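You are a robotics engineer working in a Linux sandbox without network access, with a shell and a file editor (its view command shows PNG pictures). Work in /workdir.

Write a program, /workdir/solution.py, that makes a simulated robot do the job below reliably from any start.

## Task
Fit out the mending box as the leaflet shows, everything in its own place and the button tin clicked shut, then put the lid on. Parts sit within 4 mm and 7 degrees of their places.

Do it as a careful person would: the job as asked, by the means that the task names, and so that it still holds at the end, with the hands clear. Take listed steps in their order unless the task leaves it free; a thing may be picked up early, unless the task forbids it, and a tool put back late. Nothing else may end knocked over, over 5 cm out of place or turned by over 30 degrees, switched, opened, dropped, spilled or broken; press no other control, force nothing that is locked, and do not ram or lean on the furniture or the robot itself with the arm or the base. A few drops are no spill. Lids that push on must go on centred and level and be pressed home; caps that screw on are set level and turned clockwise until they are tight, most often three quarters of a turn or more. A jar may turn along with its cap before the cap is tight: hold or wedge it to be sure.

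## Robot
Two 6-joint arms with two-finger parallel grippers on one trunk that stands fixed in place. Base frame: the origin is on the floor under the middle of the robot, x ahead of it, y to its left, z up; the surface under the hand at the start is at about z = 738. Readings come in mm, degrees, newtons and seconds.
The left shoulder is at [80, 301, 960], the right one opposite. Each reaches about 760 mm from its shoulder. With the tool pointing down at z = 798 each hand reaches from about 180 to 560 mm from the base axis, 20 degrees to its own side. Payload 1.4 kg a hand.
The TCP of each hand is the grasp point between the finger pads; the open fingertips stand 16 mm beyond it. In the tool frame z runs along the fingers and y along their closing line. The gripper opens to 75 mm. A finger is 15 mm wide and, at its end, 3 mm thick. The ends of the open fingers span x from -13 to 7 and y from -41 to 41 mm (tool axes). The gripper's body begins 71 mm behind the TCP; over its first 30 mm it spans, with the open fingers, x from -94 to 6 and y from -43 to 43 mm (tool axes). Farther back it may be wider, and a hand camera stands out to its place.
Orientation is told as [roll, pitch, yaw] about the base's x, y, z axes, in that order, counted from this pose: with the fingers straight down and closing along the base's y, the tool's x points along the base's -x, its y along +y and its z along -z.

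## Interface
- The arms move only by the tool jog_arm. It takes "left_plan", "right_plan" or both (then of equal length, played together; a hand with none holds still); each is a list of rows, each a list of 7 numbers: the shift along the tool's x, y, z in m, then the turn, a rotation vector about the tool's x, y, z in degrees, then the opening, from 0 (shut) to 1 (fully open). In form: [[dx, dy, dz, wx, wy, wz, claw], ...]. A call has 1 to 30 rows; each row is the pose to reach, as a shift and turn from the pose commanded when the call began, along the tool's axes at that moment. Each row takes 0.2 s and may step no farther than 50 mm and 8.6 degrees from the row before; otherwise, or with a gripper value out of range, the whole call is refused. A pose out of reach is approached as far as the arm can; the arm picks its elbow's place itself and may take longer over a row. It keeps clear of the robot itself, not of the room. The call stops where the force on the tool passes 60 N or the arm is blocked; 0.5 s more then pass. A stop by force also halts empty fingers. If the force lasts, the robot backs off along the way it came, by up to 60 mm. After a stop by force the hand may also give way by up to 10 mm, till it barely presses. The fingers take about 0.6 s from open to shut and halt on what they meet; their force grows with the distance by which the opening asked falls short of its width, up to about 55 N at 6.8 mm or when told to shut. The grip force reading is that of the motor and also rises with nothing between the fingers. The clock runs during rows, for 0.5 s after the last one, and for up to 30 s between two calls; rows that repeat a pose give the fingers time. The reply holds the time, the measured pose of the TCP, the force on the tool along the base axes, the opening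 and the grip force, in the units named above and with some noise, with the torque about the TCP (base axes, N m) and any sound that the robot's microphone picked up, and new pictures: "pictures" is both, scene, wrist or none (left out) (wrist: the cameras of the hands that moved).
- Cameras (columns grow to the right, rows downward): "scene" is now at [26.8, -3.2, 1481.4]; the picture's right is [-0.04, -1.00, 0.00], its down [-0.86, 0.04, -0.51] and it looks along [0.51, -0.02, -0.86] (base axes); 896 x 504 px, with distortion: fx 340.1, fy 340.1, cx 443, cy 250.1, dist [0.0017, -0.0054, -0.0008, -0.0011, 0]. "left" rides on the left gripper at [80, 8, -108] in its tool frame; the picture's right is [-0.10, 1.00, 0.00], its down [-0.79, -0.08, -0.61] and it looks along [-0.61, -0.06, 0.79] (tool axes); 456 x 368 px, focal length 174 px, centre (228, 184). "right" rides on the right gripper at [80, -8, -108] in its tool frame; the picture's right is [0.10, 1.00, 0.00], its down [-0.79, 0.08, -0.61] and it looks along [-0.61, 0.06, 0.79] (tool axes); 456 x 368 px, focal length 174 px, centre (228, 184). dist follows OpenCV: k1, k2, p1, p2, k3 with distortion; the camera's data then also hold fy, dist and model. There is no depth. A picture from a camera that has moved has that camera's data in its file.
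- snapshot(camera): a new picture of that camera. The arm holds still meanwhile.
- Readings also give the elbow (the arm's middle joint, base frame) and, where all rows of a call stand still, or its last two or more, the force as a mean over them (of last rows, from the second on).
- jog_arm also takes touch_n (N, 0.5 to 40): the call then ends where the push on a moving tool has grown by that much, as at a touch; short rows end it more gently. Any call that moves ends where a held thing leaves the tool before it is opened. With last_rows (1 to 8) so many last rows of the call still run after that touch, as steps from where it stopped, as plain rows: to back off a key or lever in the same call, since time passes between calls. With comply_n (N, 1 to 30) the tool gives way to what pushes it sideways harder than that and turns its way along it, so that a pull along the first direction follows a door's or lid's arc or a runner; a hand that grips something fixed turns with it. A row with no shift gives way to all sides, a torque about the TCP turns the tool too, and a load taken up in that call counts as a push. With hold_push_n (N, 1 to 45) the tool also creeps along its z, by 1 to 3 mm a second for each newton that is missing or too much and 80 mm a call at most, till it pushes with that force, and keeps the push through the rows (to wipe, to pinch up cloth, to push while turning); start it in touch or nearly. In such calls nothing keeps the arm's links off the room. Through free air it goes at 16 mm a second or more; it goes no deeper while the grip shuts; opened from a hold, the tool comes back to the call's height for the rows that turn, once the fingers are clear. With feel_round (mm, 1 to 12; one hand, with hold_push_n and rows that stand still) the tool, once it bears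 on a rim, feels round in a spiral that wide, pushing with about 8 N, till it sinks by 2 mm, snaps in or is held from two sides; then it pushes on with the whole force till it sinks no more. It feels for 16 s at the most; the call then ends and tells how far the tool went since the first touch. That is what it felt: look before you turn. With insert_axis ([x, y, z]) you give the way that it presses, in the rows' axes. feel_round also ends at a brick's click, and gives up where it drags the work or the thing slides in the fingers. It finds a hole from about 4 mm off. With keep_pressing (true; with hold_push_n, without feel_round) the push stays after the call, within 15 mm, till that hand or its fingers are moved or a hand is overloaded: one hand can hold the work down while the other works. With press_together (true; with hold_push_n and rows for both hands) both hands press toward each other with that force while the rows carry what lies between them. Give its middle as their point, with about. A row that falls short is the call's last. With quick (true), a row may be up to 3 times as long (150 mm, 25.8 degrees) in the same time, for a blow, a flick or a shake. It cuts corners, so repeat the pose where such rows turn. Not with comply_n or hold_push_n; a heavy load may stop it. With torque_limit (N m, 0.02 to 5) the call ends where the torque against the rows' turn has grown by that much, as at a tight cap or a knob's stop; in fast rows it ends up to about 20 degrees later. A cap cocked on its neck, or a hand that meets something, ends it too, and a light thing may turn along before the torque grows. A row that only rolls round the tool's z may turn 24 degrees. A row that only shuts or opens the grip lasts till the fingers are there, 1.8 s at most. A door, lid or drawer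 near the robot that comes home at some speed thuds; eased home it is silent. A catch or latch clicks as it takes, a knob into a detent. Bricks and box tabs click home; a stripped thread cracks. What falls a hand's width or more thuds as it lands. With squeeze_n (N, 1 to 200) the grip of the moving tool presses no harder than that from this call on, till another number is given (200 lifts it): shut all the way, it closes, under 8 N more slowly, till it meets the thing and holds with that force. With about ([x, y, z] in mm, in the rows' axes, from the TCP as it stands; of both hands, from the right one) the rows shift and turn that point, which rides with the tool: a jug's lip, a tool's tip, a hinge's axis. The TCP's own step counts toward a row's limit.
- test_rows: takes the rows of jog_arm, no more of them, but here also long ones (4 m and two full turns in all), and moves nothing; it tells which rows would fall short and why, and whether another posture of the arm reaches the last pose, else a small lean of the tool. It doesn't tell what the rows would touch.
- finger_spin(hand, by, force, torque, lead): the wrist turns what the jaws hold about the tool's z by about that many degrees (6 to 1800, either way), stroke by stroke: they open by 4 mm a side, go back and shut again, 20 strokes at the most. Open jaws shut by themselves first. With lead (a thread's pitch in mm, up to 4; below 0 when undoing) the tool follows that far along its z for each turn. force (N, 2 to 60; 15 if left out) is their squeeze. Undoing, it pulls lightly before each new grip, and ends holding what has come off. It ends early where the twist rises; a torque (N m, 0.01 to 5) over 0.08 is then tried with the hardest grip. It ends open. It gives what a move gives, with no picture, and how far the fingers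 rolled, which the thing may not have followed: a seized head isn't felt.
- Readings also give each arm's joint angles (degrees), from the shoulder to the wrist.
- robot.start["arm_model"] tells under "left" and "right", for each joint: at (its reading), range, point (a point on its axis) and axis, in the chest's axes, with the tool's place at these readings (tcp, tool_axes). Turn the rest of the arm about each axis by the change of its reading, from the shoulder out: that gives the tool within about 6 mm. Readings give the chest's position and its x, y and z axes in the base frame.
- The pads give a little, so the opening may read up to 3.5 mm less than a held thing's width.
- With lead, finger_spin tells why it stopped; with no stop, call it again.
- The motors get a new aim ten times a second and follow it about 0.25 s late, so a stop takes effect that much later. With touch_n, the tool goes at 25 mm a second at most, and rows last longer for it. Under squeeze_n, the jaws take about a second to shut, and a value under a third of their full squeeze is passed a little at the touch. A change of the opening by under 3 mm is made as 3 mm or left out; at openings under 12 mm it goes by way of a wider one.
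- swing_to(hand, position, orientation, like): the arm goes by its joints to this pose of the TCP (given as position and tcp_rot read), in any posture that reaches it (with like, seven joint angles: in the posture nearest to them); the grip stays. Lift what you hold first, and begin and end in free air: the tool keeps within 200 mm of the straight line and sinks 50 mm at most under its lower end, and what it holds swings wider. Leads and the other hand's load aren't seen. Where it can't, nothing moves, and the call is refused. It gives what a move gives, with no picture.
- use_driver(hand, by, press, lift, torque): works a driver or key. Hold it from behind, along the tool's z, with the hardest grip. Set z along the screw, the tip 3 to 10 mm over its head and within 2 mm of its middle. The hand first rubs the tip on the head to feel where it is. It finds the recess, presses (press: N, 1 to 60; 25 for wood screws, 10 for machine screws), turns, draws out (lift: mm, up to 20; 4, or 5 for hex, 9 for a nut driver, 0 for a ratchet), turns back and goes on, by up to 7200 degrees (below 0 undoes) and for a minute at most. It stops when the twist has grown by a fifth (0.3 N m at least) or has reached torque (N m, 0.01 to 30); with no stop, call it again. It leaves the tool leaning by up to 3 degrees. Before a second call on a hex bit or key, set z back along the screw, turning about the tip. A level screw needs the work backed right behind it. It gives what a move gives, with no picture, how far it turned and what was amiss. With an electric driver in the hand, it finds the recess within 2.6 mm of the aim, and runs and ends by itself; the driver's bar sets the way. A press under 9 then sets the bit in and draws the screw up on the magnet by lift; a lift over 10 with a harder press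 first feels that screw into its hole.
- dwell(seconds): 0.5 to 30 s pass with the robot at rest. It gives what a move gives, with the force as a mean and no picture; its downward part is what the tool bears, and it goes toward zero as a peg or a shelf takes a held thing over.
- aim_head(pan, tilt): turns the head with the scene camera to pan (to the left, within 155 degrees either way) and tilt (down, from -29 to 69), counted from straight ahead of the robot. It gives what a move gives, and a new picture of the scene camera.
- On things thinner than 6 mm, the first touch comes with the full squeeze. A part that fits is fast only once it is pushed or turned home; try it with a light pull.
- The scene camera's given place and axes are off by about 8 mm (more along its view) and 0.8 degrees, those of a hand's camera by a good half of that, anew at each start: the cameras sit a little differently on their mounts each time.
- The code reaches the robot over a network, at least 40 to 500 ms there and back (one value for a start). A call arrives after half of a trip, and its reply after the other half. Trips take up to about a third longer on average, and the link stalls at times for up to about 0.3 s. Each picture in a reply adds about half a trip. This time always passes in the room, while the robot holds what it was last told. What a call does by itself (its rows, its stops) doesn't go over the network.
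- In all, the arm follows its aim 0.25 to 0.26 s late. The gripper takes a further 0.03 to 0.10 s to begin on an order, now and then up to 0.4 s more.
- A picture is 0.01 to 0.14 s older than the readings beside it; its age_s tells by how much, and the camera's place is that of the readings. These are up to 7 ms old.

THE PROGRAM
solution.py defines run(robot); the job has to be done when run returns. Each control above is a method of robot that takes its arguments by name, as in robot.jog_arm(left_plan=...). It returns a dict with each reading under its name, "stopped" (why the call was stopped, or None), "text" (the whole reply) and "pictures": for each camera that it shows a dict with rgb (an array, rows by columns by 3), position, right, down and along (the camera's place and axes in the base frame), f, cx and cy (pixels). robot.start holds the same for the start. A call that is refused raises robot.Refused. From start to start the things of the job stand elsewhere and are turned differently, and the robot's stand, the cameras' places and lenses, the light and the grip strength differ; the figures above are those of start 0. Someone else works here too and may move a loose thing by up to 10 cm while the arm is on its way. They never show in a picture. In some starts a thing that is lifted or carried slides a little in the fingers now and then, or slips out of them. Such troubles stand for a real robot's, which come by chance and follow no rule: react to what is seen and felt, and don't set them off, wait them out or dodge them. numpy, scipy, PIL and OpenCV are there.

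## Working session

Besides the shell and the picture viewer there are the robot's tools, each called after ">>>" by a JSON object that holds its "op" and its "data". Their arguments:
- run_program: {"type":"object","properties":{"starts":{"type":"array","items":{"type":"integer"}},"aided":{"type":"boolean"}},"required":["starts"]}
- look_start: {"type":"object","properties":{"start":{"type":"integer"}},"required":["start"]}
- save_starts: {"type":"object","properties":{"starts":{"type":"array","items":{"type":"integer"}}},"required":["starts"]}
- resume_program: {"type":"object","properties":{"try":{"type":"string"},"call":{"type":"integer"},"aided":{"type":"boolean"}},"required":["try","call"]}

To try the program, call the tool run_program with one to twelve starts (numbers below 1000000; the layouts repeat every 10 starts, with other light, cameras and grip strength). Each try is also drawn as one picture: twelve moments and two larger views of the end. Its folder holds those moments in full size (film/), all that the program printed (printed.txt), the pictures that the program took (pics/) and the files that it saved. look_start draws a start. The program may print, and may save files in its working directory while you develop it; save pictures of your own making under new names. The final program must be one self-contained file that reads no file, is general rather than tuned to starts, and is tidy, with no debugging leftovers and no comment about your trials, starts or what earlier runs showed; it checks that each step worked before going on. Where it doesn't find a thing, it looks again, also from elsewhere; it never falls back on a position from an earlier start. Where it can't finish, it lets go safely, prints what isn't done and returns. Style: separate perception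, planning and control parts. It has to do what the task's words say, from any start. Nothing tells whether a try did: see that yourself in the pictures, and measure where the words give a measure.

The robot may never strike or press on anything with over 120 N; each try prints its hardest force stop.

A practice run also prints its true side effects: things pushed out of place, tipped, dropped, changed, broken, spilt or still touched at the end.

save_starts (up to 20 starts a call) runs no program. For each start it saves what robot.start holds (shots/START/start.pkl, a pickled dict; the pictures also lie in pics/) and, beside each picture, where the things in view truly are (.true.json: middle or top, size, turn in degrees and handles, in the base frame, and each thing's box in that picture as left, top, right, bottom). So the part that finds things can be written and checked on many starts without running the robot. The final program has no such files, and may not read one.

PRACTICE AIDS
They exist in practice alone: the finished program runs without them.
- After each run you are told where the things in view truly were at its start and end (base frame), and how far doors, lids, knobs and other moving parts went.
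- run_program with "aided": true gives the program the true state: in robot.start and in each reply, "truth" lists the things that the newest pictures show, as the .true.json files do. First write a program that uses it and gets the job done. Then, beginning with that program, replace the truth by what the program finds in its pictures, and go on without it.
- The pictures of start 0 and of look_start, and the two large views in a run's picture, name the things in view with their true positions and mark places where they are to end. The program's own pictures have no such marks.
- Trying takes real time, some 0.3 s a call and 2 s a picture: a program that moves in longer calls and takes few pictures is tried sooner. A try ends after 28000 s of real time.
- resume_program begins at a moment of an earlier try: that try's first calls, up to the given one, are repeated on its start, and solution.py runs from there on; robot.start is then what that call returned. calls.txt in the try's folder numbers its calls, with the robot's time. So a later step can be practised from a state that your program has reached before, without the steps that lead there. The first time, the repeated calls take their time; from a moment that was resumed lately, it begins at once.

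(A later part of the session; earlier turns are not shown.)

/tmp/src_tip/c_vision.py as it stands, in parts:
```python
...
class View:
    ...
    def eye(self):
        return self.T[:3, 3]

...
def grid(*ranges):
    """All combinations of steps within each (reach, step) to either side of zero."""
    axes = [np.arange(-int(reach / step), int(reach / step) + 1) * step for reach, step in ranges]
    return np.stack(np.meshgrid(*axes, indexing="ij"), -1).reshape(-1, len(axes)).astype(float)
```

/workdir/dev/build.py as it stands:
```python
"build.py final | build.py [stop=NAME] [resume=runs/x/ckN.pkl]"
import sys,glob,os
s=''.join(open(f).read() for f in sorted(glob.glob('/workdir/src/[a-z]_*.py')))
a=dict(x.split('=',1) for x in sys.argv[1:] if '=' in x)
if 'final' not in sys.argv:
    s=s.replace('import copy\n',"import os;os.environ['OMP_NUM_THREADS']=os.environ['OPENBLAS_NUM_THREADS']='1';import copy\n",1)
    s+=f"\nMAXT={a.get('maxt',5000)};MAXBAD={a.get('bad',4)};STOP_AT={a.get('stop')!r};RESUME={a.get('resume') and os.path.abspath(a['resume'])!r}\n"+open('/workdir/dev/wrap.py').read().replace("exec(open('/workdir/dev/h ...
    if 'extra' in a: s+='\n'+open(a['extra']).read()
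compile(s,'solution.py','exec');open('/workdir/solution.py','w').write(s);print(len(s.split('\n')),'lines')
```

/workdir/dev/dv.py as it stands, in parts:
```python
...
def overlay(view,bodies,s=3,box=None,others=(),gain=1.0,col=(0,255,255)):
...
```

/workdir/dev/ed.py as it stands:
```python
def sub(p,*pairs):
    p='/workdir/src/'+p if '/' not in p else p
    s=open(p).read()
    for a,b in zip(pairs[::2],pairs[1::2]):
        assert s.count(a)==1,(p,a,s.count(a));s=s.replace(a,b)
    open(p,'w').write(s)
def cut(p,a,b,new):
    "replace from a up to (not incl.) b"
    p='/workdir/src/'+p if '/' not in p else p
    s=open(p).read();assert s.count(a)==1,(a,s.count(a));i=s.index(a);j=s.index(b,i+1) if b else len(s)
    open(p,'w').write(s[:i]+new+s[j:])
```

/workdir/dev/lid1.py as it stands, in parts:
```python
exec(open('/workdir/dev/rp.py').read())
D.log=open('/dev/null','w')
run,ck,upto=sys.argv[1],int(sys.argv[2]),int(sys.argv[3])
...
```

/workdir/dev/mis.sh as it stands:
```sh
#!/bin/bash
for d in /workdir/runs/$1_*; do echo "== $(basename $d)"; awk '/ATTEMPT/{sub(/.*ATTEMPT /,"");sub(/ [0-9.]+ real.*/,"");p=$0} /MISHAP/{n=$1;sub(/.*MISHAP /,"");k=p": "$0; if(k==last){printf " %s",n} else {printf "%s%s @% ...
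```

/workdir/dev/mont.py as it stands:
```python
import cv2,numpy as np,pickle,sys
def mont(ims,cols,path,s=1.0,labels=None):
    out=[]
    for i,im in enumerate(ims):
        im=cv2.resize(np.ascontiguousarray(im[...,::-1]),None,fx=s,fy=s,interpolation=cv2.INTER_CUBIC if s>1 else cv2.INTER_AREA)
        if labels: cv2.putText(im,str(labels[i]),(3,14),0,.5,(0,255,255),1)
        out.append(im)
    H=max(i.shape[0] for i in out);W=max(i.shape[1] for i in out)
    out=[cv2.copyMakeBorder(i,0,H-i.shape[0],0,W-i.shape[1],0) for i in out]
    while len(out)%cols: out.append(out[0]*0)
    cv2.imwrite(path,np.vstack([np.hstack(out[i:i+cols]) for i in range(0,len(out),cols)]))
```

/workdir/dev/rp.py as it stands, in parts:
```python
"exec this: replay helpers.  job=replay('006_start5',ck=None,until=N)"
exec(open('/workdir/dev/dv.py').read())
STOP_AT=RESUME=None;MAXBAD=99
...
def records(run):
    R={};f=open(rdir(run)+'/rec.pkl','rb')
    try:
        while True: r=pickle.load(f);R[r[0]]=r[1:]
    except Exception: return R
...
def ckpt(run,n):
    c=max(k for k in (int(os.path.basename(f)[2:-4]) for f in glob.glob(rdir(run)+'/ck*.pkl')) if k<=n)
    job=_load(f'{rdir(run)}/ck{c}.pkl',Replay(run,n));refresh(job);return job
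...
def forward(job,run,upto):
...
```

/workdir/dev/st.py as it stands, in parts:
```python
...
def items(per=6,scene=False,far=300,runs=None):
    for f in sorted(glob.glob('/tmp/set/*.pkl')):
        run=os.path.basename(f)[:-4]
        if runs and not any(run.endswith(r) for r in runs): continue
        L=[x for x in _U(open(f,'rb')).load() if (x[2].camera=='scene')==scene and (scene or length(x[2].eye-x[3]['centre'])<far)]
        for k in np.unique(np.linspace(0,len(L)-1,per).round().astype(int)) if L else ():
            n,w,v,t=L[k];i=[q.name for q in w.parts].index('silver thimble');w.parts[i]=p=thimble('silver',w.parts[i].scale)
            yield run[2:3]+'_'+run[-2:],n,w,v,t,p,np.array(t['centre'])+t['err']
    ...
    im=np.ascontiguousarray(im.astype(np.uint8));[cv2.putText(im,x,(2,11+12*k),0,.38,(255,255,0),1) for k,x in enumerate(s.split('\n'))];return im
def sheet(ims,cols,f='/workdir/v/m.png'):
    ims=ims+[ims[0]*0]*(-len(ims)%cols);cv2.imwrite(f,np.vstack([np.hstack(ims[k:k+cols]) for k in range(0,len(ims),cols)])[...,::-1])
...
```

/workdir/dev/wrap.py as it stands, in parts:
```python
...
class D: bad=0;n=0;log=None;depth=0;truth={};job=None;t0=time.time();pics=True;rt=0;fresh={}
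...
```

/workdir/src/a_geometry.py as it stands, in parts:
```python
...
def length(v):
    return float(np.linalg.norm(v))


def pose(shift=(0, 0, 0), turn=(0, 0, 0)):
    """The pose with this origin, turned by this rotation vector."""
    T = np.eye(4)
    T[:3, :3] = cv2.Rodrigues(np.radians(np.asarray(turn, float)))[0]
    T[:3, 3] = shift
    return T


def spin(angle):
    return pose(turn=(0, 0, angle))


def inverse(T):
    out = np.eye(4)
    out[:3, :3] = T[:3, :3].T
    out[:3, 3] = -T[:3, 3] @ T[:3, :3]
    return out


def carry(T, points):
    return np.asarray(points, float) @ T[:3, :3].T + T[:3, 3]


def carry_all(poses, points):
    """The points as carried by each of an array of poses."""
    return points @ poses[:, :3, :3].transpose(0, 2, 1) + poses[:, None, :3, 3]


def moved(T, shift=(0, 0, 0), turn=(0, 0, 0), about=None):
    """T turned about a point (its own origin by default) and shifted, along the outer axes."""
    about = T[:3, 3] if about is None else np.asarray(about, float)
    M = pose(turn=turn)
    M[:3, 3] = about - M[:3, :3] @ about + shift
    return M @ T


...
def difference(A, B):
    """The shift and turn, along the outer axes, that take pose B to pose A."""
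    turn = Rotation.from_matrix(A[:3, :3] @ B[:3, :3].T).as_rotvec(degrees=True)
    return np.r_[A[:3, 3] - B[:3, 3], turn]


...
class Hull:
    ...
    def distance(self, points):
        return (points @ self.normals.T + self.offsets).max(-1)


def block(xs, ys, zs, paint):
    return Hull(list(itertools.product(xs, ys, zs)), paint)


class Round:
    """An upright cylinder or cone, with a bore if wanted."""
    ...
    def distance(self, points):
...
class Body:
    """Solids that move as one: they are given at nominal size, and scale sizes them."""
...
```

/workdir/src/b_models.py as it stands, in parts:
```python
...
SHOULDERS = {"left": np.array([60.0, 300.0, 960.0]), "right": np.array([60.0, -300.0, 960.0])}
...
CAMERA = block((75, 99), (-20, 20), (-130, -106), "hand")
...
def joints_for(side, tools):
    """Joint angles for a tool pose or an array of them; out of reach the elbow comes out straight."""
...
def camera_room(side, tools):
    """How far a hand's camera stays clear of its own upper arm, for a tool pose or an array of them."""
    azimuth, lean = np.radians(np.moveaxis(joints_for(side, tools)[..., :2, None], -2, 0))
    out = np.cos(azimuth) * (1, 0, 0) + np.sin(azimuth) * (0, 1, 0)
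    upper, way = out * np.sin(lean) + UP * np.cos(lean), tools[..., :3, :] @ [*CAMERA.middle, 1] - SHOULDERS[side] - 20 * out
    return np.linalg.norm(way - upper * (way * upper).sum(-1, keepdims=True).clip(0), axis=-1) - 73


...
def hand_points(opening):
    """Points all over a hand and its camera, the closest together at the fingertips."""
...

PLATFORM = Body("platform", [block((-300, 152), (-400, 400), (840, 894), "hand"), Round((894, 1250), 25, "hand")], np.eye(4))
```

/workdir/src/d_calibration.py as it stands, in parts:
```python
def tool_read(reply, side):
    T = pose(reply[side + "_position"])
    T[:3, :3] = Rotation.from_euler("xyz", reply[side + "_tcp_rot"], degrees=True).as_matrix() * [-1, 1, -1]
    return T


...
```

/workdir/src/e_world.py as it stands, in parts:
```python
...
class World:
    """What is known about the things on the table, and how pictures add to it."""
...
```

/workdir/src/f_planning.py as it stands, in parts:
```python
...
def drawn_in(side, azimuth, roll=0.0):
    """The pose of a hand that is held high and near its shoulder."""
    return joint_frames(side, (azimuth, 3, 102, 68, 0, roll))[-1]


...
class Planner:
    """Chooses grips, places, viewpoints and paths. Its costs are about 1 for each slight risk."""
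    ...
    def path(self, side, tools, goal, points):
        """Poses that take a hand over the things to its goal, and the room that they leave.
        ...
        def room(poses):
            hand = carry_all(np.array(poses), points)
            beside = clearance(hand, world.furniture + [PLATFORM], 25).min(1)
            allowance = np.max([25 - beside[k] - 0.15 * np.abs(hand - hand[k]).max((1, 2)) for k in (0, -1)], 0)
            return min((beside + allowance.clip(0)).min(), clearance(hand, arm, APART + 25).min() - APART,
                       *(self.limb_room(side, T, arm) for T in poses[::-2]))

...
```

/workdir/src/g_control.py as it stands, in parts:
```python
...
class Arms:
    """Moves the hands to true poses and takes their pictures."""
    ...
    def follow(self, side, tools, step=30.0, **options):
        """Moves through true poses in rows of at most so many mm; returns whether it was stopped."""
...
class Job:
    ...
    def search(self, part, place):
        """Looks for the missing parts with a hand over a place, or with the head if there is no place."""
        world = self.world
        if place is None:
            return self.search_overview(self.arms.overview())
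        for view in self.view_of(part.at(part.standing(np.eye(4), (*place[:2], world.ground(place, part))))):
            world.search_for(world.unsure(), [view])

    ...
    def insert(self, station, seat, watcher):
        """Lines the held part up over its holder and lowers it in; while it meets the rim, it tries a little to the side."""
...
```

```bash
cd /workdir; dev/mis.sh 048 | cut -c1-200; for s in 114 124; do echo == $s; grep -E " pick |scrutinise|MISHAP|would meet" runs/048_start$s/log.txt | cut -c1-190 | head -40; done
```

```text
== 048_start104
gold thimble: hover the arm met something on its way @89
17 left real 961 cpu 190
== 048_start114
gold thimble: hover there is no clear way for the hand @55 66 77 117
gold thimble: take the fingers did not get round it @183
gold thimble: find it was not found @266
gold thimble: hover there is no clear way for the hand @322
19 left real 1174 cpu 257
== 048_start124
gold thimble: hover the arm met something on its way @98 151 159 207
gold thimble: take the fingers did not get round it @253
gold thimble: hover there is no clear way for the hand @301
gold thimble: hover the arm met something on its way @346
19 left real 1294 cpu 302
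== 048_start134
gold thimble: hover the arm met something on its way @124
gold thimble: take the fingers did not get round it @140
17 left real 995 cpu 210
== 048_start44
gold thimble: hover the arm met something on its way @147 156 164 211 249 288
17 left real 1521 cpu 322
== 048_start49
18 left real 499 cpu 115
== 114
  51   213s     scrutinise gold thimble [185.9 342.8 762. ] tilt 94 cert 0.40 terr [-3.1 -0.2 -2. ] [3.0s]
  51   213s     pick gold thimble cost 42.7 right [191. 329. 773.] tilt 53 width 22.980451212798044 stations 71 [12.2s]
  55   238s     MISHAP hover there is no clear way for the hand
  62   255s     scrutinise gold thimble [186.  343.1 761.3] tilt 94 cert 0.44 terr [-3.   0.1 -2.7] [3.1s]
  62   255s     pick gold thimble cost 49.8 right [191. 330. 772.] tilt 53 width 22.980451212798044 stations 71 [12.5s]
  66   283s     MISHAP hover there is no clear way for the hand
  73   299s     scrutinise gold thimble [185.6 341.6 762.2] tilt 94 cert 0.43 terr [-3.4 -1.4 -1.8] [2.7s]
  73   299s     pick gold thimble cost 68.8 right [190. 328. 773.] tilt 53 width 22.980451212798044 stations 71 [13.4s]
  77   326s     MISHAP hover there is no clear way for the hand
  85   348s     scrutinise gold thimble [186.2 342.2 761.6] tilt 94 cert 0.45 terr [-2.8 -0.8 -2.4] [2.8s]
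  97   386s     scrutinise gold thimble None [2.4s]
 113   430s     pick gold thimble cost 56.9 right [191. 329. 773.] tilt 53 width 22.980451212798044 stations 71 [13.2s]
 117   454s     MISHAP hover there is no clear way for the hand
 123   467s     scrutinise gold thimble [187.  340.6 761.5] tilt 94 cert 0.39 terr [-2.  -2.4 -2.5] [3.0s]
 155   552s     scrutinise gold thimble None [1.7s]
 157   560s     pick gold thimble cost 62.9 right [192. 327. 772.] tilt 53 width 22.980451212798044 stations 71 [11.7s]
 166   602s     . jog r 2  [191.4, 325.8, 821.7] F [0.9, -0.2, -1.0] w 34.0 right hand out of reach, approached as far as the arm can: row 2 (row 2: the arm would meet the robot's body; shor
 167   603s      . jog r 1  [191.4, 325.8, 821.7] F [0.0, 1.4, 0.7] w 34.0 right hand out of reach, approached as far as the arm can: row 1 (row 1: the arm would meet the robot's body; short
 168   604s      . jog r 1  [192.0, 325.1, 818.8] F [1.4, 2.1, -0.5] w 34.0 right hand out of reach, approached as far as the arm can: row 1 (row 1: the arm would meet the robot's body; shor
 169   604s      . jog r 2  [191.9, 325.0, 818.3] F [0.6, 0.9, -0.2] w 34.0 right hand out of reach, approached as far as the arm can: row 1 (row 1: the arm would meet the robot's body; shor
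 170   605s      . jog r 2  [191.9, 325.0, 818.3] F [0.1, 0.3, 0.2] w 34.0 right hand out of reach, approached as far as the arm can: row 1 (row 1: the arm would meet the robot's body; short
 171   606s      . jog r 2  [191.4, 325.1, 817.6] F [0.5, -0.5, 0.6] w 34.0 right hand out of reach, approached as far as the arm can: row 1 (row 1: the arm would meet the robot's body; shor
 172   607s      . jog r 3  [191.4, 325.1, 817.6] F [-1.2, -0.7, 0.7] w 34.0 right hand out of reach, approached as far as the arm can: row 1 (row 1: the arm would meet the robot's body; sho
 173   608s      . jog r 3  [191.4, 325.1, 817.6] F [0.6, -1.3, 0.5] w 34.0 right hand out of reach, approached as far as the arm can: row 1 (row 1: the arm would meet the robot's body; shor
 174   609s      . jog r 3  [191.4, 325.1, 817.6] F [0.3, -0.9, -0.2] w 34.0 right hand out of reach, approached as far as the arm can: row 1 (row 1: the arm would meet the robot's body; sho
 175   610s      . jog r 4  [191.4, 325.1, 817.6] F [0.0, -0.9, 0.2] w 34.0 right hand out of reach, approached as far as the arm can: row 1 (row 1: the arm would meet the robot's body; shor
 176   611s      . jog r 4  [191.4, 325.1, 817.6] F [-0.7, -1.2, -0.4] w 34.0 right hand out of reach, approached as far as the arm can: row 1 (row 1: the arm would meet the robot's body; sh
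 177   612s      . jog r 5  [191.4, 325.1, 817.6] F [-0.3, -1.3, 0.8] w 34.0 right hand out of reach, approached as far as the arm can: row 1 (row 1: the arm would meet the robot's body; sho
 178   612s      . jog r 5  [191.4, 325.1, 817.6] F [-1.0, -1.0, 0.9] w 34.0 right hand out of reach, approached as far as the arm can: row 1 (row 1: the arm would meet the robot's body; sho
 179   613s      . jog r 6  [191.4, 325.1, 817.6] F [-0.2, -0.9, 0.9] w 34.0 right hand out of reach, approached as far as the arm can: row 1 (row 1: the arm would meet the robot's body; sho
 180   614s      . jog r 6  [191.4, 325.1, 817.6] F [0.1, 0.4, 0.0] w 34.0 right hand out of reach, approached as far as the arm can: row 1 (row 1: the arm would meet the robot's body; short
 181   615s      . jog r 6  [191.4, 325.1, 817.6] F [0.5, -0.5, 1.2] w 34.0 right hand out of reach, approached as far as the arm can: row 1 (row 1: the arm would meet the robot's body; shor
 183   617s     . jog r 1  [191.4, 325.1, 817.6] F [0.7, -1.0, 0.7] w 34.0 right hand out of reach, approached as far as the arm can: row 1 (row 1: the arm would meet the robot's body; short
 183   617s     MISHAP take the fingers did not get round it
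 192   645s     scrutinise gold thimble None [2.0s]
 208   694s     scrutinise gold thimble None [2.0s]
 266   857s     MISHAP find it was not found
 278   895s     scrutinise gold thimble [186.  342.7 761.6] tilt 94 cert 0.11 terr [-3.  -0.3 -2.4] [2.3s]
 291   931s     scrutinise gold thimble None [1.5s]
 318  1006s     pick gold thimble cost 80.0 right [190. 329. 773.] tilt 53 width 22.980451212798044 stations 71 [11.3s]
== 124
  53   220s     scrutinise gold thimble [189.  343.2 764. ] tilt 94 cert 0.52 terr [-0.   0.2  0. ] [3.1s]
  61   243s     pick yellow reel cost 14.0 left [321. 410. 774.] tilt 38 width 27.153827242420387 stations 35 [7.0s]
  64   258s     . jog l 2  [319.0, 419.5, 830.6] F [-0.1, -0.7, 1.1] w 47.2 left hand out of reach, approached as far as the arm can: row 1 (row 1: the arm would meet the robot's body; short
  97   323s     scrutinise gold thimble [188.8 342.4 763.8] tilt 94 cert 0.37 terr [-0.2 -0.6 -0.2] [3.1s]
  97   323s     pick gold thimble cost 48.9 left [192. 345. 775.] tilt 24 width 27.780454024937782 stations 71 [14.7s]
  98   345s     . jog l 14  [206.3, 353.1, 850.2] F [0.9, -0.3, -0.7] w 32.8 left hand out of reach, approached as far as the arm can: row 13 (row 13: the arm would meet the robot's body; sh
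  98   345s     MISHAP hover the arm met something on its way
 104   359s     scrutinise gold thimble [188.2 342.6 764.3] tilt 94 cert 0.10 terr [-0.8 -0.4  0.3] [2.5s]
 117   400s     scrutinise gold thimble None [2.3s]
 145   483s     scrutinise gold thimble None [2.3s]
 150   500s     pick gold thimble cost 46.5 left [191. 343. 776.] tilt 20 width 27.780454024937782 stations 71 [15.1s]
 151   519s     . jog l 13  [206.4, 349.8, 848.7] F [-0.6, 1.0, -0.1] w 32.8 left hand out of reach, approached as far as the arm can: row 12 (row 12: the arm would meet the robot's body; sh
 151   519s     MISHAP hover the arm met something on its way
 158   540s     scrutinise gold thimble [189.2 341.8 763.7] tilt 94 cert 0.57 terr [ 0.2 -1.2 -0.3] [2.5s]
 158   540s     pick gold thimble cost 53.7 left [193. 344. 775.] tilt 24 width 27.780454024937782 stations 71 [13.5s]
 159   561s     . jog l 19  [205.8, 352.0, 850.9] F [0.7, -0.6, 0.3] w 32.8 left hand out of reach, approached as far as the arm can: row 18 (row 18: the arm would meet the robot's body; sho
 159   561s     MISHAP hover the arm met something on its way
 166   579s     scrutinise gold thimble [187.5 343.2 764.5] tilt 94 cert 0.35 terr [-1.5  0.2  0.5] [2.5s]
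 176   608s     scrutinise gold thimble None [2.4s]
 189   641s     scrutinise gold thimble None [2.2s]
 206   688s     pick gold thimble cost 18.8 left [196. 346. 774.] tilt 34 width 19.32099246095297 stations 71 [13.8s]
 207   708s     . jog l 19  [190.3, 350.4, 824.8] F [0.5, -0.4, -0.5] w 30.4 left hand out of reach, approached as far as the arm can: row 19 (row 19: the arm would meet the robot's body; sh
 207   708s     MISHAP hover the arm met something on its way
 213   724s     scrutinise gold thimble [188.5 343.  763.9] tilt 94 cert 0.53 terr [-0.5 -0.  -0.1] [2.4s]
 229   766s     scrutinise gold thimble None [2.8s]
 245   817s     pick gold thimble cost 22.7 left [197. 345. 774.] tilt 34 width 19.32099246095297 stations 71 [12.9s]
 253   844s     MISHAP take the fingers did not get round it
 261   869s     scrutinise gold thimble [189.6 342.  763.8] tilt 94 cert 0.42 terr [ 0.6 -1.  -0.2] [2.8s]
 277   913s     scrutinise gold thimble None [1.9s]
 297   969s     pick gold thimble cost 47.3 right [194. 328. 775.] tilt 53 width 22.9763153589711 stations 71 [13.4s]
 301   992s     MISHAP hover there is no clear way for the hand
 309  1014s     scrutinise gold thimble [188.2 342.7 764.4] tilt 94 cert 0.50 terr [-0.8 -0.3  0.4] [2.6s]
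 343  1108s     scrutinise gold thimble None [1.5s]
 345  1116s     pick gold thimble cost 57.3 left [192. 345. 776.] tilt 24 width 27.780454024937782 stations 71 [12.3s]
 346  1133s     . jog l 19  [205.5, 354.3, 848.0] F [1.3, 0.6, -1.0] w 36.4 left hand out of reach, approached as far as the arm can: row 18 (row 18: the arm would meet the robot's body; sho
 346  1133s     MISHAP hover the arm met something on its way
```

```bash
cd /workdir && grep -h "would meet" runs/048_start124/log.txt | cut -c1-420 | head -3; cat > /tmp/c1.py <<'E'
exec(open('/workdir/dev/rp.py').read())
for run in sorted(glob.glob('/workdir/runs/048_start*4'))+['/workdir/runs/047_start44']:
    run=os.path.basename(run);R=records(run);last=None
    for n in sorted(R):
        name,kw,o=R[n]
        if 'would meet' in o['text']:
            side='left' if 'left_plan' in kw else 'right'
            T=tool_read(o,side)
            if last is not None and length(T[:3,3]-last)<5: continue
            last=T[:3,3]
            H=hand_points(round(o[side+'_grip_width']));P=carry(T,H);d=PLATFORM.distance(P,200)
            print(run[4:],n,side[0],T[:3,3],'j',joints_for(side,T).round(),'plat %.1f'%d.min(),H[d.argmin()],'cam',carry(T,CAMERA.middle).round(),'camroom %.1f'%camera_room(side,T))
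E
python /tmp/c1.py; grep -n "test_rows" -r dev/*.py | head
```

```text
  64   258s     . jog l 2  [319.0, 419.5, 830.6] F [-0.1, -0.7, 1.1] w 47.2 left hand out of reach, approached as far as the arm can: row 1 (row 1: the arm would meet the robot's body; short by 5.0 mm and 0.0 degrees)
  98   345s     . jog l 14  [206.3, 353.1, 850.2] F [0.9, -0.3, -0.7] w 32.8 left hand out of reach, approached as far as the arm can: row 13 (row 13: the arm would meet the robot's body; short by 15.0 mm and 0.0 degrees)
 151   519s     . jog l 13  [206.4, 349.8, 848.7] F [-0.6, 1.0, -0.1] w 32.8 left hand out of reach, approached as far as the arm can: row 12 (row 12: the arm would meet the robot's body; short by 9.0 mm and 0.0 degrees)
start104 89 l [206.  353.1 850. ] j [ 28.  11. 130.  58.  -1. -33.] plat 30.6 [ 6.5 18.8 15. ] cam [204. 296. 985.] camroom 48.4
start114 166 r [191.4 325.8 821.7] j [ 72.  64.  56.  13. -28. -17.] plat 8.9 [-44.  44. -62.] cam [228. 184. 823.] camroom 268.5
start124 64 l [319.  419.5 830.6] j [ 28.  -7. 157. -10.   8.  10.] plat 9.3 [  96.   20. -130.] cam [181. 382. 862.] camroom 86.9
start124 98 l [206.3 353.1 850.2] j [ 28.  12. 130.  59.  -1. -34.] plat 30.8 [ 6.5 18.8 15. ] cam [207. 295. 985.] camroom 50.8
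start124 207 l [190.3 350.4 824.8] j [ 20.  26. 127.  58.  -1.   0.] plat 22.0 [ 6.5 17.8 12. ] cam [177. 344. 971.] camroom 17.4
start124 346 l [205.5 354.3 848. ] j [ 27.  12. 130.  58.  -1. -31.] plat 29.0 [ 6.5 20.3 15. ] cam [202. 298. 983.] camroom 45.7
start134 124 l [206.1 351.8 848.9] j [ 29.  12. 131.  58.  -0. -35.] plat 29.3 [ 6.5 20.3 15. ] cam [209. 295. 984.] camroom 53.0
start44 147 l [205.5 351.5 848.8] j [ 22.  10. 131.  58.  -7. -38.] plat 28.9 [ 6.5 20.3 15. ] cam [204. 278. 976.] camroom 52.1
start44 249 l [193.  352.6 837.5] j [ 22.  23. 126.  61.  -0.  -1.] plat 22.2 [ 6.5 17.3 15. ] cam [178. 345. 983.] camroom 16.0
start44 288 l [189.9 347.  820.7] j [ 19.  26. 128.  57.  -1.   0.] plat 23.6 [ 6.5 18.2  9. ] cam [176. 341. 967.] camroom 17.0
start44 694 l [193.6 327.4 828.5] j [-30.  15. 144.  47. -23.  40.] plat 7.8 [  6. -45. -62.] cam [196. 333. 975.] camroom 48.7
start44 749 l [188.9 331.2 830.8] j [-31.  12. 147.  46. -23.  41.] plat 1.4 [  6. -44. -62.] cam [190. 337. 977.] camroom 46.4
start44 832 l [194.6 332.8 826.1] j [-26.   6. 150.  43. -20.  49.] plat 5.6 [  6. -44. -62.] cam [193. 356. 971.] camroom 57.8
start44 842 l [209.9 327.4 841.7] j [-29.  12. 143.  50. -25.  44.] plat 21.9 [  6. -44. -62.] cam [212. 334. 988.] camroom 63.0
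```

```bash
cd /workdir && cat > /tmp/x4.py <<'E'
def run(robot):
    import pickle,re
    rng=np.random.default_rng(int(abs(robot.start['left_position'][0])*10));out=[];side='left'
    w=World(robot.start);pl=Planner(w);a=Arms(robot,w,pl)
    a.follow('right',[drawn_in('right',-30)])
    a.opening[side]=33;a.follow(side,[pose((340,330,870),(0,180,0))])
    C=a.commanded[side];t0=time.time()
    while time.time()-t0<420 and len(out)<1500:
        tilt=rng.uniform(0,55);az=rng.uniform(0,360)
        T=pose((330,rng.uniform(230,470),rng.uniform(765,880)))@pose(turn=np.array([np.cos(np.radians(az)),np.sin(np.radians(az)),0])*tilt)@spin(rng.uniform(-110,110))@pose(turn=(0,180,0))
        G=moved(T,(-200,0,0))
        xs=np.array([moved(T,(-d,0,0)) for d in range(0,200,10)]);ok=w.calibration.room(side,xs)>2
        d=PLATFORM.distance(carry_all(xs,hand_points(33)).reshape(-1,3),100).reshape(len(xs),-1).min(1)
        k=np.argmax(d<5) if (d<5).any() else len(xs)-1
        if k<2 or not ok[:max(k-2,1)].all(): continue
        rows=[np.r_[s[:3]/1000,s[3:],33/75].tolist() for s in (difference(inverse(C)@X,np.eye(4)) for X in (T,G))]
        try: o=robot.test_rows(left_plan=rows)
        except Exception as e: print(e);break
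        out.append((T,G,{k:v for k,v in o.items() if k not in('pictures','truth')}))
    pickle.dump(out,open('probe.pkl','wb'));print(len(out),out[0][2])
E
python dev/build.py extra=/tmp/x4.py
```

```text
3020 lines
```

>>> {"op": "run_program", "data": {"starts": [4,14], "aided": true}}

```text
start 4: the program ran to its end; ended at 189 s after 1502 calls; force stops 0; side effects: none; picture: runs/049_start4/film.png
truly, at the start (base frame, mm): mending box middle [389.0, 184.0, 779.0], turned -80.0 degrees; long divider middle [406.0, -73.0, 776.0], turned 11.0 degrees; short divider middle [348.0, -22.0, 776.0], turned 13.0 degrees; short divider middle [419.0, -39.0, 776.0], turned 11.0 degrees; mending box lid middle [425.0, -197.0, 795.0], turned 11.0 degrees; white thread reel middle [364.0, 389.0, 782.0], turned -80.0 degrees; yellow thread reel middle [254.0, 384.0, 782.0], turned 66.0 degrees; red thread reel middle [387.0, 684.0, 776.0], turned 64.0 degrees; green thread reel middle [339.0, 527.0, 782.0], turned -80.0 degrees; blue thread reel middle [500.0, 467.0, 776.0], turned -9.0 degrees; black thread reel middle [485.0, 691.0, 776.0], turned 16.0 degrees; gold thimble middle [189.0, 343.0, 764.0], turned -77.0 degrees; silver thimble middle [150.0, 527.0, 767.0], turned 135.0 degrees; green needle case middle [278.0, 466.0, 788.0], turned -125.0 degrees; purple needle case middle [248.0, 582.0, 788.0], turned -80.0 degrees; pin cushion middle [326.0, 596.0, 783.0], turned -80.0 degrees
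truly, at the end (base frame, mm): mending box middle [389.0, 184.0, 779.0], turned -80.0 degrees; long divider middle [406.0, -73.0, 776.0], turned 11.0 degrees; short divider middle [348.0, -22.0, 776.0], turned 13.0 degrees; short divider middle [419.0, -39.0, 776.0], turned 11.0 degrees; mending box lid middle [425.0, -197.0, 795.0], turned 11.0 degrees; white thread reel middle [364.0, 389.0, 782.0], turned -80.0 degrees; yellow thread reel middle [254.0, 384.0, 782.0], turned 66.0 degrees; green thread reel middle [339.0, 527.0, 782.0], turned -80.0 degrees; blue thread reel middle [500.0, 467.0, 776.0], turned -9.0 degrees; gold thimble middle [189.0, 343.0, 764.0], turned -77.0 degrees; silver thimble middle [150.0, 527.0, 767.0], turned 135.0 degrees; green needle case middle [278.0, 466.0, 788.0], turned -125.0 degrees; purple needle case middle [248.0, 582.0, 788.0], turned -80.0 degrees; pin cushion middle [326.0, 596.0, 783.0], turned -80.0 degrees; button tin middle [351.0, 458.0, 779.0], turned -80.0 degrees; tape measure middle [205.0, 451.0, 781.0], turned -110.0 degrees
1500 {'stopped': None, 'text': "left hand would fall short: row 2 (row 2: the arm would meet the robot's body; short by 73.0 mm and 0.0 degrees; no clear posture reaches the last pose from here)", 'left hand would fall short': "row 2 (row 2: the arm would meet the robot's body; short by 73.0 mm and 0.0 degrees; no clear posture reaches the last pose from here)"}

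start 14: the program ran to its end; ended at 504 s after 1354 calls; force stops 0; side effects: none; picture: runs/049_start14/film.png
truly, at the start (base frame, mm): mending box middle [389.0, 184.0, 779.0], turned -80.0 degrees; long divider middle [406.0, -73.0, 776.0], turned 11.0 degrees; short divider middle [348.0, -22.0, 776.0], turned 13.0 degrees; short divider middle [419.0, -39.0, 776.0], turned 11.0 degrees; mending box lid middle [426.0, -197.0, 795.0], turned 11.0 degrees; white thread reel middle [364.0, 389.0, 782.0], turned -80.0 degrees; yellow thread reel middle [254.0, 384.0, 782.0], turned 66.0 degrees; red thread reel middle [387.0, 684.0, 776.0], turned 64.0 degrees; green thread reel middle [339.0, 527.0, 782.0], turned -80.0 degrees; blue thread reel middle [500.0, 467.0, 776.0], turned -9.0 degrees; black thread reel middle [485.0, 691.0, 776.0], turned 16.0 degrees; gold thimble middle [187.0, 346.0, 764.0], turned -77.0 degrees; silver thimble middle [150.0, 527.0, 767.0], turned 135.0 degrees; green needle case middle [278.0, 466.0, 788.0], turned -125.0 degrees; purple needle case middle [248.0, 582.0, 788.0], turned -80.0 degrees; pin cushion middle [326.0, 596.0, 783.0], turned -80.0 degrees
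truly, at the end (base frame, mm): mending box middle [389.0, 184.0, 779.0], turned -80.0 degrees; long divider middle [406.0, -73.0, 776.0], turned 11.0 degrees; short divider middle [348.0, -22.0, 776.0], turned 13.0 degrees; short divider middle [419.0, -39.0, 776.0], turned 11.0 degrees; mending box lid middle [426.0, -197.0, 795.0], turned 11.0 degrees; white thread reel middle [364.0, 389.0, 782.0], turned -80.0 degrees; yellow thread reel middle [254.0, 384.0, 782.0], turned 66.0 degrees; green thread reel middle [339.0, 527.0, 782.0], turned -80.0 degrees; blue thread reel middle [500.0, 467.0, 776.0], turned -9.0 degrees; gold thimble middle [187.0, 346.0, 764.0], turned -77.0 degrees; silver thimble middle [150.0, 527.0, 767.0], turned 135.0 degrees; green needle case middle [278.0, 466.0, 788.0], turned -125.0 degrees; purple needle case middle [248.0, 582.0, 788.0], turned -80.0 degrees; pin cushion middle [326.0, 596.0, 783.0], turned -80.0 degrees; button tin middle [351.0, 458.0, 779.0], turned -80.0 degrees; tape measure middle [205.0, 451.0, 781.0], turned -110.0 degrees
1352 {'stopped': None, 'text': "left hand would fall short: row 2 (row 2: the arm would meet the robot's body; short by 25.0 mm and 0.0 degrees; no clear posture reaches the last pose from here; it does with the tool turned by [-13.0, -5.0, 5.0] degrees about the base axes)", 'left hand would fall short': "row 2 (row 2: the arm would meet the robot's body; short by 25.0 mm and 0.0 degrees; no clear posture reaches the last pose from here; it does with the tool turned by [-13.0, -5.0, 5.0] degrees about the base axes)"}
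```

```bash
cd /workdir && cat > /tmp/c2.py <<'E'
exec(open('/workdir/dev/dv.py').read())
import re,collections
C=[];cnt=collections.Counter()
for s in (4,14):
    for T,G,o in pickle.load(open(f'/workdir/runs/049_start{s}/probe.pkl','rb')):
        t=o['text'];cnt[re.sub(r'-?\d+\.\d+','#',t)[:130]]+=1
        m=re.search(r"short: row 2 \(row 2: the arm would meet the robot's body; short by ([\d.]+) mm and ([\d.]+)",t)
        if m and float(m[2])<.5: C.append(moved(G,(float(m[1]),0,0)))
for k,v in cnt.most_common(8): print(v,k)
C=np.array(C);pickle.dump(C,open('/tmp/contacts.pkl','wb'));print(len(C))
H=hand_points(33);P=carry_all(C,H);d=PLATFORM.distance(P.reshape(-1,3),200).reshape(len(C),-1)
k=d.argmin(1);dm=d.min(1);Pm=P[np.arange(len(C)),k];Hm=H[k];cr=camera_room('left',C)
print(np.percentile(dm,[1,5,25,50,75,90,95,99]))
import matplotlib;matplotlib.use('Agg');import matplotlib.pyplot as plt
f,a=plt.subplots(2,2,figsize=(14,9));a=a.ravel()
a[0].scatter(Pm[:,1],dm,4,Hm[:,2]);a[1].scatter(Pm[:,2],dm,4,Hm[:,2]);a[2].scatter(Hm[:,2],dm,4,Hm[:,0]);a[3].scatter(cr,dm,4,Hm[:,2])
for x,t in zip(a,('y','z','hand z','camroom')): x.set_title(t);x.grid()
plt.tight_layout();plt.savefig('/workdir/v/m.png',dpi=80)
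E
python /tmp/c2.py
```

```text
2717 left hand would fall short: row 2 (row 2: the arm would meet the robot's body; short by # mm and # degrees; no clear posture reach
114 every row is in reach
13 left hand would fall short: row 2 (row 2: joint 6 at its end (1 is at the shoulder); short by # mm and # degrees; no clear posture
4 left hand would fall short: row 2 (row 2: the arm would meet the robot's body; short by # mm and # degrees; another posture of the
4 left hand would fall short: row 2 (row 2: joint 3 at its end (1 is at the shoulder); short by # mm and # degrees; no clear posture
2721
[-26.3  -21.58  -2.76   6.35  13.11  18.34  22.08  27.84]Traceback (most recent call last):
  File "/tmp/c2.py", line 14, in <module>
    import matplotlib;matplotlib.use('Agg');import matplotlib.pyplot as plt
    ^^^^^^^^^^^^^^^^^
ModuleNotFoundError: No module named 'matplotlib'
```

```bash
cd /workdir && cat > dev/plot.py <<'E'
import numpy as np,cv2
def scatter(x,y,c=None,t='',W=520,H=380):
    im=np.full((H,W,3),255,np.uint8);x0,x1,y0,y1=x.min(),x.max(),y.min(),y.max()
    f=lambda a,b:(int(35+(a-x0)/(x1-x0)*(W-45)),int(H-22-(b-y0)/(y1-y0)*(H-40)))
    def ticks(a,b):
        s=min((m*10.**e for e in range(-2,4) for m in(1,2,5)),key=lambda s:abs((b-a)/s-7));return np.arange(np.ceil(a/s)*s,b,s)
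    for v in ticks(x0,x1): cv2.line(im,f(v,y0),f(v,y1),(220,)*3);cv2.putText(im,f'{v:g}',(f(v,y0)[0]-12,H-6),0,.4,(0,0,0))
    for v in ticks(y0,y1): cv2.line(im,f(x0,v),f(x1,v),(220,)*3);cv2.putText(im,f'{v:g}',(2,f(x0,v)[1]+4),0,.4,(0,0,0))
    c=np.zeros(len(x)) if c is None else c;col=cv2.applyColorMap(np.uint8(255*(c-c.min())/(np.ptp(c)+1e-9))[:,None],cv2.COLORMAP_JET)[:,0]
    for a,b,k in zip(x,y,col): cv2.circle(im,f(a,b),1,k.tolist(),-1)
    cv2.putText(im,f'{t} c {c.min():.0f}..{c.max():.0f}',(40,12),0,.45,(0,0,0));return im
def show(ims,cols=2):
    ims=ims+[ims[0]*0]*(-len(ims)%cols);cv2.imwrite('/workdir/v/m.png',np.vstack([np.hstack(ims[i:i+cols]) for i in range(0,len(ims),cols)]))
E
sed -i '/^import matplotlib/,$d' /tmp/c2.py; cat >> /tmp/c2.py <<'E'
from plot import *
show([scatter(Pm[:,1],dm,Hm[:,2],'y'),scatter(Pm[:,2],dm,Hm[:,2],'z'),scatter(Hm[:,2],dm,Hm[:,0],'hand z'),scatter(C[:,0,3],dm,Hm[:,2],'tcp x')])
E
python /tmp/c2.py | tail -1
```

```text
[-26.3  -21.58  -2.76   6.35  13.11  18.34  22.08  27.84]
```

View /workdir/v/m.png

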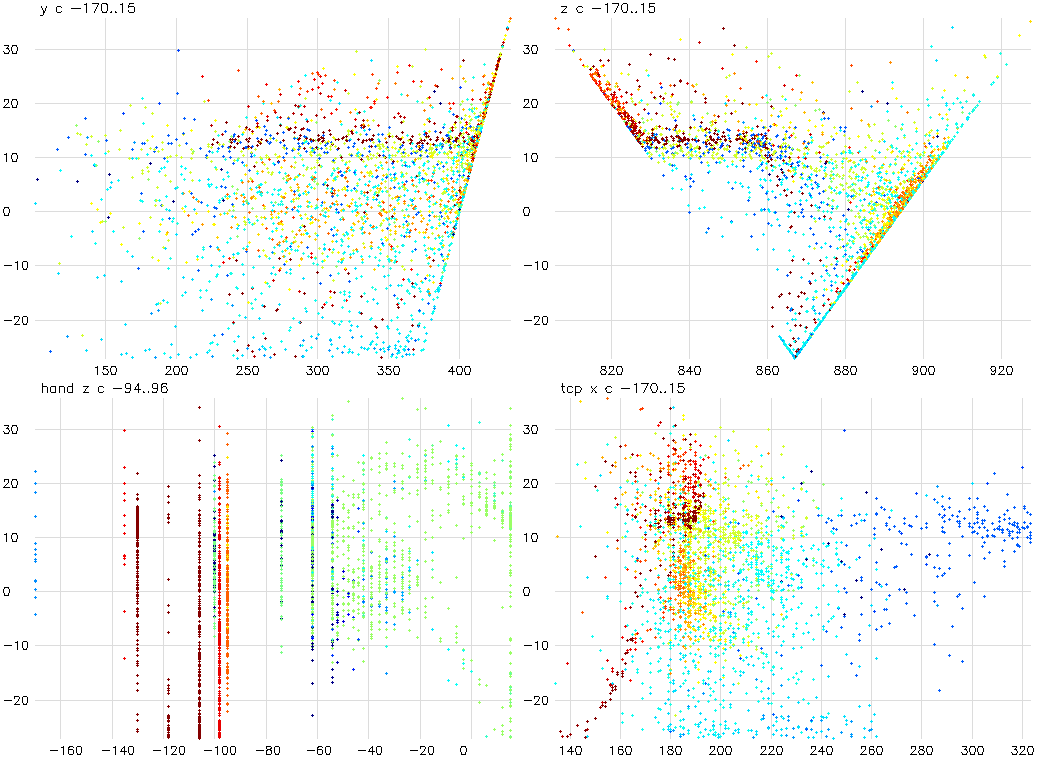

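```bash
cd /workdir && cat > /tmp/c3.py <<'E'
exec(open('/workdir/dev/dv.py').read())
from plot import *
from scipy.optimize import least_squares
C=pickle.load(open('/tmp/contacts.pkl','rb'))
def dist(P,p):
    lo=np.array([-300,-p[1],p[2]]);hi=np.array([p[0],p[1],p[3]])
    q=np.maximum(lo-P,P-hi);return np.linalg.norm(q.clip(0),axis=-1)+q.max(-1).clip(None,0)
for op in (0,20,33,50,75):
    H=hand_points(op);P=carry_all(C,H)
    r=least_squares(lambda p:dist(P,p).min(1)-p[4],[155,400,830,855,10],loss='soft_l1');print(op,r.x,np.percentile(r.fun,[1,5,25,50,75,95,99]))
    if op==33: best=r.x
H=hand_points(33);P=carry_all(C,H);d=dist(P,best);k=d.argmin(1);dm=d.min(1);Pm=P[np.arange(len(C)),k];Hm=H[k]
show([scatter(Pm[:,1],dm,Hm[:,2],'y'),scatter(Pm[:,2],dm,Hm[:,2],'z'),scatter(Hm[:,2]+np.random.rand(len(C)),dm,Hm[:,0],'hand z'),scatter(C[:,0,3],dm,Hm[:,2],'tcp x')])
E
python /tmp/c3.py
```

```text
0 [ 656.73 1027.35  133.93 1580.15 -477.99] [-0.37 -0.36 -0.3  -0.18  0.16  1.89  4.05]
20 [ 647.51  945.68  292.19 1442.65 -473.46] [-0.29 -0.28 -0.23 -0.13  0.08  1.43  4.59]
33 [ 631.48  979.02  303.55 1651.14 -465.4 ] [-0.34 -0.33 -0.28 -0.17  0.12  1.9   5.37]
50 [199.08 472.22 747.4  901.15 -40.7 ] [-10.14  -4.    -1.94  -0.11   3.01   9.64  23.55]
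75 [ 628.71 1059.08  284.45 1648.48 -464.03] [-0.32 -0.31 -0.26 -0.15  0.09  2.09  5.34]
```

```bash
cd /workdir && python - <<'E'
s=open('/tmp/c3.py').read()
s=s.replace("for op in (0,20,33,50,75):","for op,mg in itertools.product((20,33,45),(3,8,14)):").replace("-p[4],[155,400,830,855,10]","-mg,[155,400,830,855]").replace("print(op,","print(op,mg,r.cost,").replace("op==33","op==33 and mg==8")
open('/tmp/c3.py','w').write(s)
E
python /tmp/c3.py
```

```text
20 3 8792.01081496173 [163.55 432.69 793.02 860.96] [-15.52  -8.53  -3.38  -0.39   2.66   6.81  22.29]
20 8 9503.459710382935 [158.63 428.76 794.46 857.6 ] [-16.36  -9.43  -3.6   -0.39   3.     7.05  20.85]
20 14 10185.831442898017 [153.18 424.89 796.91 852.88] [-17.66 -10.36  -3.83  -0.37   3.31   7.11  19.72]
33 3 5454.234481643002 [161.4  431.81 794.68 857.68] [-12.61  -5.68  -1.13  -0.04   1.03   6.94  24.86]
33 8 5707.406674208534 [156.72 428.65 796.92 854.57] [-14.16  -7.08  -1.22  -0.03   0.98   6.69  23.55]
33 14 6191.224650940767 [151.03 425.6  799.05 851.41] [-16.02  -8.71  -1.54  -0.03   1.05   6.43  21.28]
45 3 6864.211598648124 [157.41 431.37 791.91 857.45] [-11.26  -4.3   -1.74  -0.16   2.34   9.27  25.32]
45 8 6883.088074062719 [152.57 428.39 794.4  854.35] [-12.46  -5.35  -1.63  -0.12   2.27   8.83  24.09]
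45 14 6983.240305082972 [147.03 425.18 797.32 850.66] [-13.84  -6.37  -1.72  -0.13   2.15   8.53  21.99]
```

View /workdir/v/m.png

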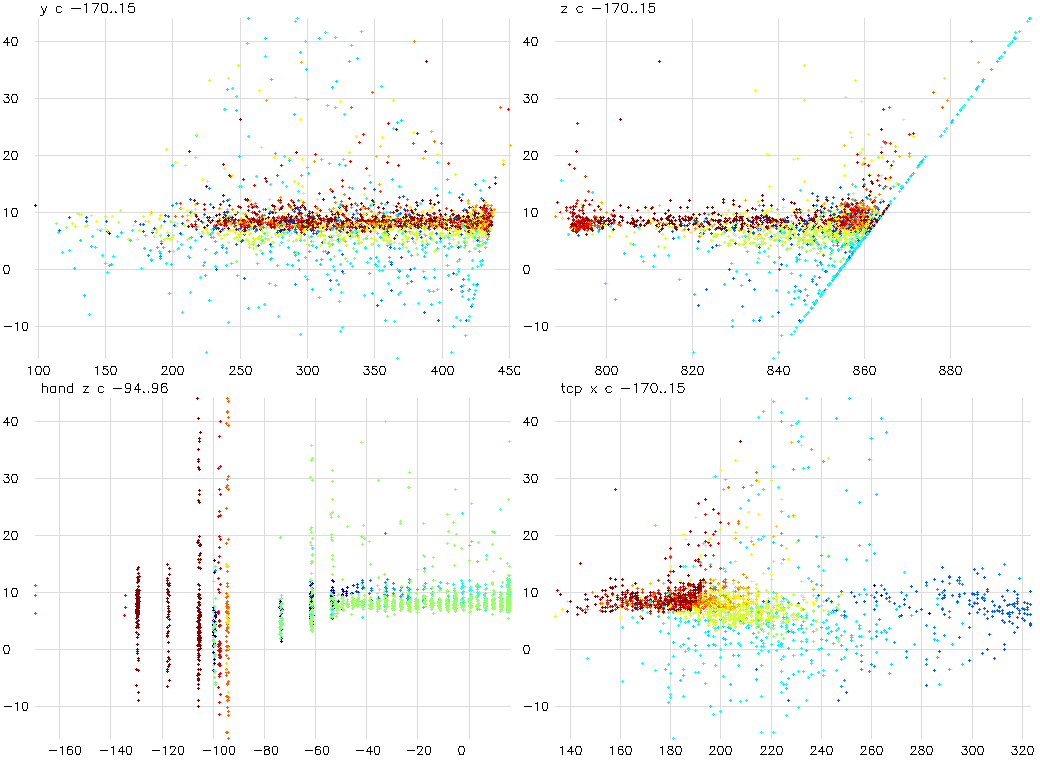

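```bash
cd /workdir && cat > /tmp/c4.py <<'E'
exec(open('/workdir/dev/dv.py').read())
from plot import *
C=pickle.load(open('/tmp/contacts.pkl','rb'))
def dist(P,p):
    lo=np.array([-300,-p[1],p[2]]);hi=np.array([p[0],p[1],p[3]])
    q=np.maximum(lo-P,P-hi);return np.linalg.norm(q.clip(0),axis=-1)+q.max(-1).clip(None,0)
H=hand_points(33);P=carry_all(C,H);d=dist(P,[160,430,796,857]);dm=d.min(1);cr=camera_room('left',C)
o=dm>10.5;print(o.sum(),np.percentile(dm,[5,25,50,75,90]))
cam=C[:,:3,:]@[*CAMERA.middle,1];r=np.linalg.norm(cam[:,:2]-(60,300),axis=1)
J=joints_for('left',C)
for k in np.nonzero(o&(cr>12))[0][:30]: print('%.0f cr %.0f r %.0f'%(dm[k],cr[k],r[k]),cam[k].round(),C[k,:3,3].round(),J[k].round(),H[d[k].argmin()])
print((o&(cr>12)).sum())
show([scatter(cr[o],dm[o],cam[o,2],'camroom'),scatter(r[o],cam[o,2],dm[o],'r,z')])
E
python /tmp/c4.py
```

```text
149 [-1.71  3.35  4.45  5.51  7.59]
15 cr 81 r 156 [ 168.  412. 1002.] [194. 346. 874.] [-16. -50. 162.  54. -13.  83.] [-17.32 -21.2    0.  ]
12 cr 74 r 149 [209. 289. 906.] [258. 317. 771.] [ 46.  23. 160.  -4.  37. -54.] [ -94.   44. -100.]
16 cr 25 r 91 [ 95. 384. 893.] [221. 419. 827.] [ 53. -11. 154.  20.  25.  21.] [  96.   20. -106.]
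17 cr 13 r 86 [140. 269. 929.] [198. 391. 872.] [ 46. -56. 165.  36.   3. -36.] [ 6.5 23.  -9. ]
20 cr 15 r 85 [ 67. 384. 945.] [194. 356. 878.] [-10. -65. 166.  47. -20.  33.] [  6.5 -23.   -9. ]
12 cr 47 r 129 [ 63. 171. 919.] [178. 252. 879.] [-54. -39. 155.  62. -38. -89.] [ 6.5  19.25 12.  ]
13 cr 36 r 97 [104. 386. 885.] [225. 427. 814.] [ 41. -12. 157.  12.   9.  20.] [  96.   20. -106.]
16 cr 26 r 87 [ 89. 382. 893.] [208. 314. 841.] [ 32. -24. 158.  38.  34.  49.] [  96.   20. -106.]
16 cr 106 r 194 [214. 417. 926.] [224. 294. 847.] [ 12. -47. 167.  43.  26. 116.] [-42.02 -32.08 -33.  ]
24 cr 14 r 85 [108. 370. 905.] [211. 461. 855.] [ 80.  -7. 155.  15.  47.   0.] [  96.   20. -106.]
11 cr 106 r 172 [178. 426. 865.] [313. 376. 838.] [ 39.   8. 139.  22.  47.  40.] [  96.    0. -118.]
14 cr 78 r 147 [ 159.  408. 1019.] [191. 381. 879.] [-19. -42. 164.  51. -30.  76.] [-17.32 -21.2    0.  ]
13 cr 16 r 80 [116. 357. 894.] [250. 394. 849.] [ 57. -10. 155.  17.  43.  11.] [  96.   20. -106.]
14 cr 27 r 84 [122. 244. 894.] [243. 277. 818.] [ 13. -24. 168.  10.  16. -26.] [ 77.  20. -98.]
12 cr 28 r 88 [ 96. 381. 890.] [201. 350. 793.] [ 28.  -3. 155.  25.  15.  32.] [ 77.  20. -98.]
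29 cr 20 r 87 [100. 222. 902.] [229. 231. 834.] [-25. -27. 161.  22. -10. -29.] [  96.   20. -106.]
16 cr 14 r 80 [102. 368. 896.] [195. 447. 816.] [ 54. -11. 155.  17.  10.   6.] [  6.5  16.5 -54. ]
25 cr 60 r 138 [ 99. 433. 905.] [209. 341. 876.] [ 45. -58. 165.  51.  41.  89.] [  6.5  -28.25 -24.  ]
16 cr 38 r 101 [113. 214. 889.] [224. 303. 852.] [-23. -35. 161.  35. -35. -53.] [  96.  -20. -106.]
11 cr 82 r 170 [141. 449. 933.] [190. 325. 872.] [ 35. -43. 157.  62.  32. 114.] [  6.5 -21.2   0. ]
11 cr 53 r 157 [200. 370. 964.] [241. 342. 826.] [ 59.  32. 139.  43.  45. -32.] [ -44.   30. -100.]
11 cr 118 r 175 [181. 426. 849.] [288. 341. 797.] [ 36.  36. 120.  50.  48.  50.] [  96.    0. -130.]
20 cr 107 r 181 [ 188.  428. 1022.] [199. 393. 880.] [ -3. -49. 164.  50. -21. 106.] [-17.32 -21.2    0.  ]
13 cr 13 r 72 [110. 352. 894.] [192. 464. 849.] [ 16. -12. 160.  10. -46.   0.] [  96.  -20. -106.]
16 cr 21 r 84 [103. 228. 899.] [196. 242. 786.] [-13.  -3. 157.  21.   2. -26.] [  6.  44. -62.]
12 cr 15 r 72 [116. 345. 890.] [219. 434. 836.] [ 19. -20. 161.  11. -27.   1.] [  96.  -20. -106.]
33 cr 63 r 146 [152. 187. 922.] [228. 304. 878.] [-12. -68. 167.  44. -27. -80.] [  6.5   34.62 -39.  ]
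17 cr 15 r 69 [125. 277. 894.] [231. 365. 843.] [ 30. -43. 168.  19.   5. -22.] [  96.   20. -106.]
12 cr 118 r 203 [206. 159. 994.] [194. 235. 870.] [  -6.  -38.  156.   56.    3. -112.] [-15.5  20.6   3. ]
16 cr 22 r 89 [ 91. 217. 909.] [212. 233. 828.] [-12. -32. 165.  23.   3. -33.] [  6.5  40.8 -54. ]
38
```

```bash
cd /workdir && python - <<'E'
import sys;sys.path.insert(0,'/workdir/dev')
from ed import *
sub('b_models.py','''PLATFORM = Body("platform", [block((-300, 152), (-400, 400), (840, 894), "hand"), Round((894, 1250), 25, "hand")], np.eye(4))''',
'''PLATFORM = Body("platform", [block((-300, 160), (-430, 430), (796, 857), "hand"), Round((857, 1250), 25, "hand"),
                             *(Round((857, 920), 50, "hand", at=shoulder[:2]) for shoulder in SHOULDERS.values())], np.eye(4))''')
E
cat > /tmp/c5.py <<'E'
exec(open('/workdir/dev/rp.py').read())
D.log=open('/dev/null','w')
run='048_start124';job=ckpt(run,98);w=job.world
V=forward(job,run,146);ims=[]
for n,vs in V.items():
    for v in vs:
        if v.camera=='scene' and n>112: continue
        im=overlay(v,[PLATFORM],1,gain=1.3);im=cv2.resize(im,(456,368));cv2.putText(im,str(n),(5,15),0,.5,(255,255,0));ims.append(im[...,::-1])
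from plot import show
print(len(ims));show(ims[:9],3)
E
python /tmp/c5.py; grep -n "PLATFORM" src/*.py | cut -c1-170
```

```text
20
src/b_models.py:338:PLATFORM = Body("platform", [block((-300, 160), (-430, 430), (796, 857), "hand"), Round((857, 1250), 25, "hand"),
src/e_world.py:65:        return [thing for thing in (self.box, PLATFORM, *self.trays, *self.furniture) if thing.T is not None]
src/f_planning.py:32:    (_, _, low), (front, side, high) = PLATFORM.bounds[0]
src/f_planning.py:120:        low, high = PLATFORM.bounds[0]
src/f_planning.py:132:        beside = np.minimum(beside, clearance(points + UP * 65, [PLATFORM] + world.furniture, 25))
src/f_planning.py:159:        room = room_within(grown(world.top, -25) & ~footprints([world.box, PLATFORM] + things + world.furniture + world.known(part)))
src/f_planning.py:302:            beside = clearance(hand, world.furniture + [PLATFORM], 25).min(1)
```

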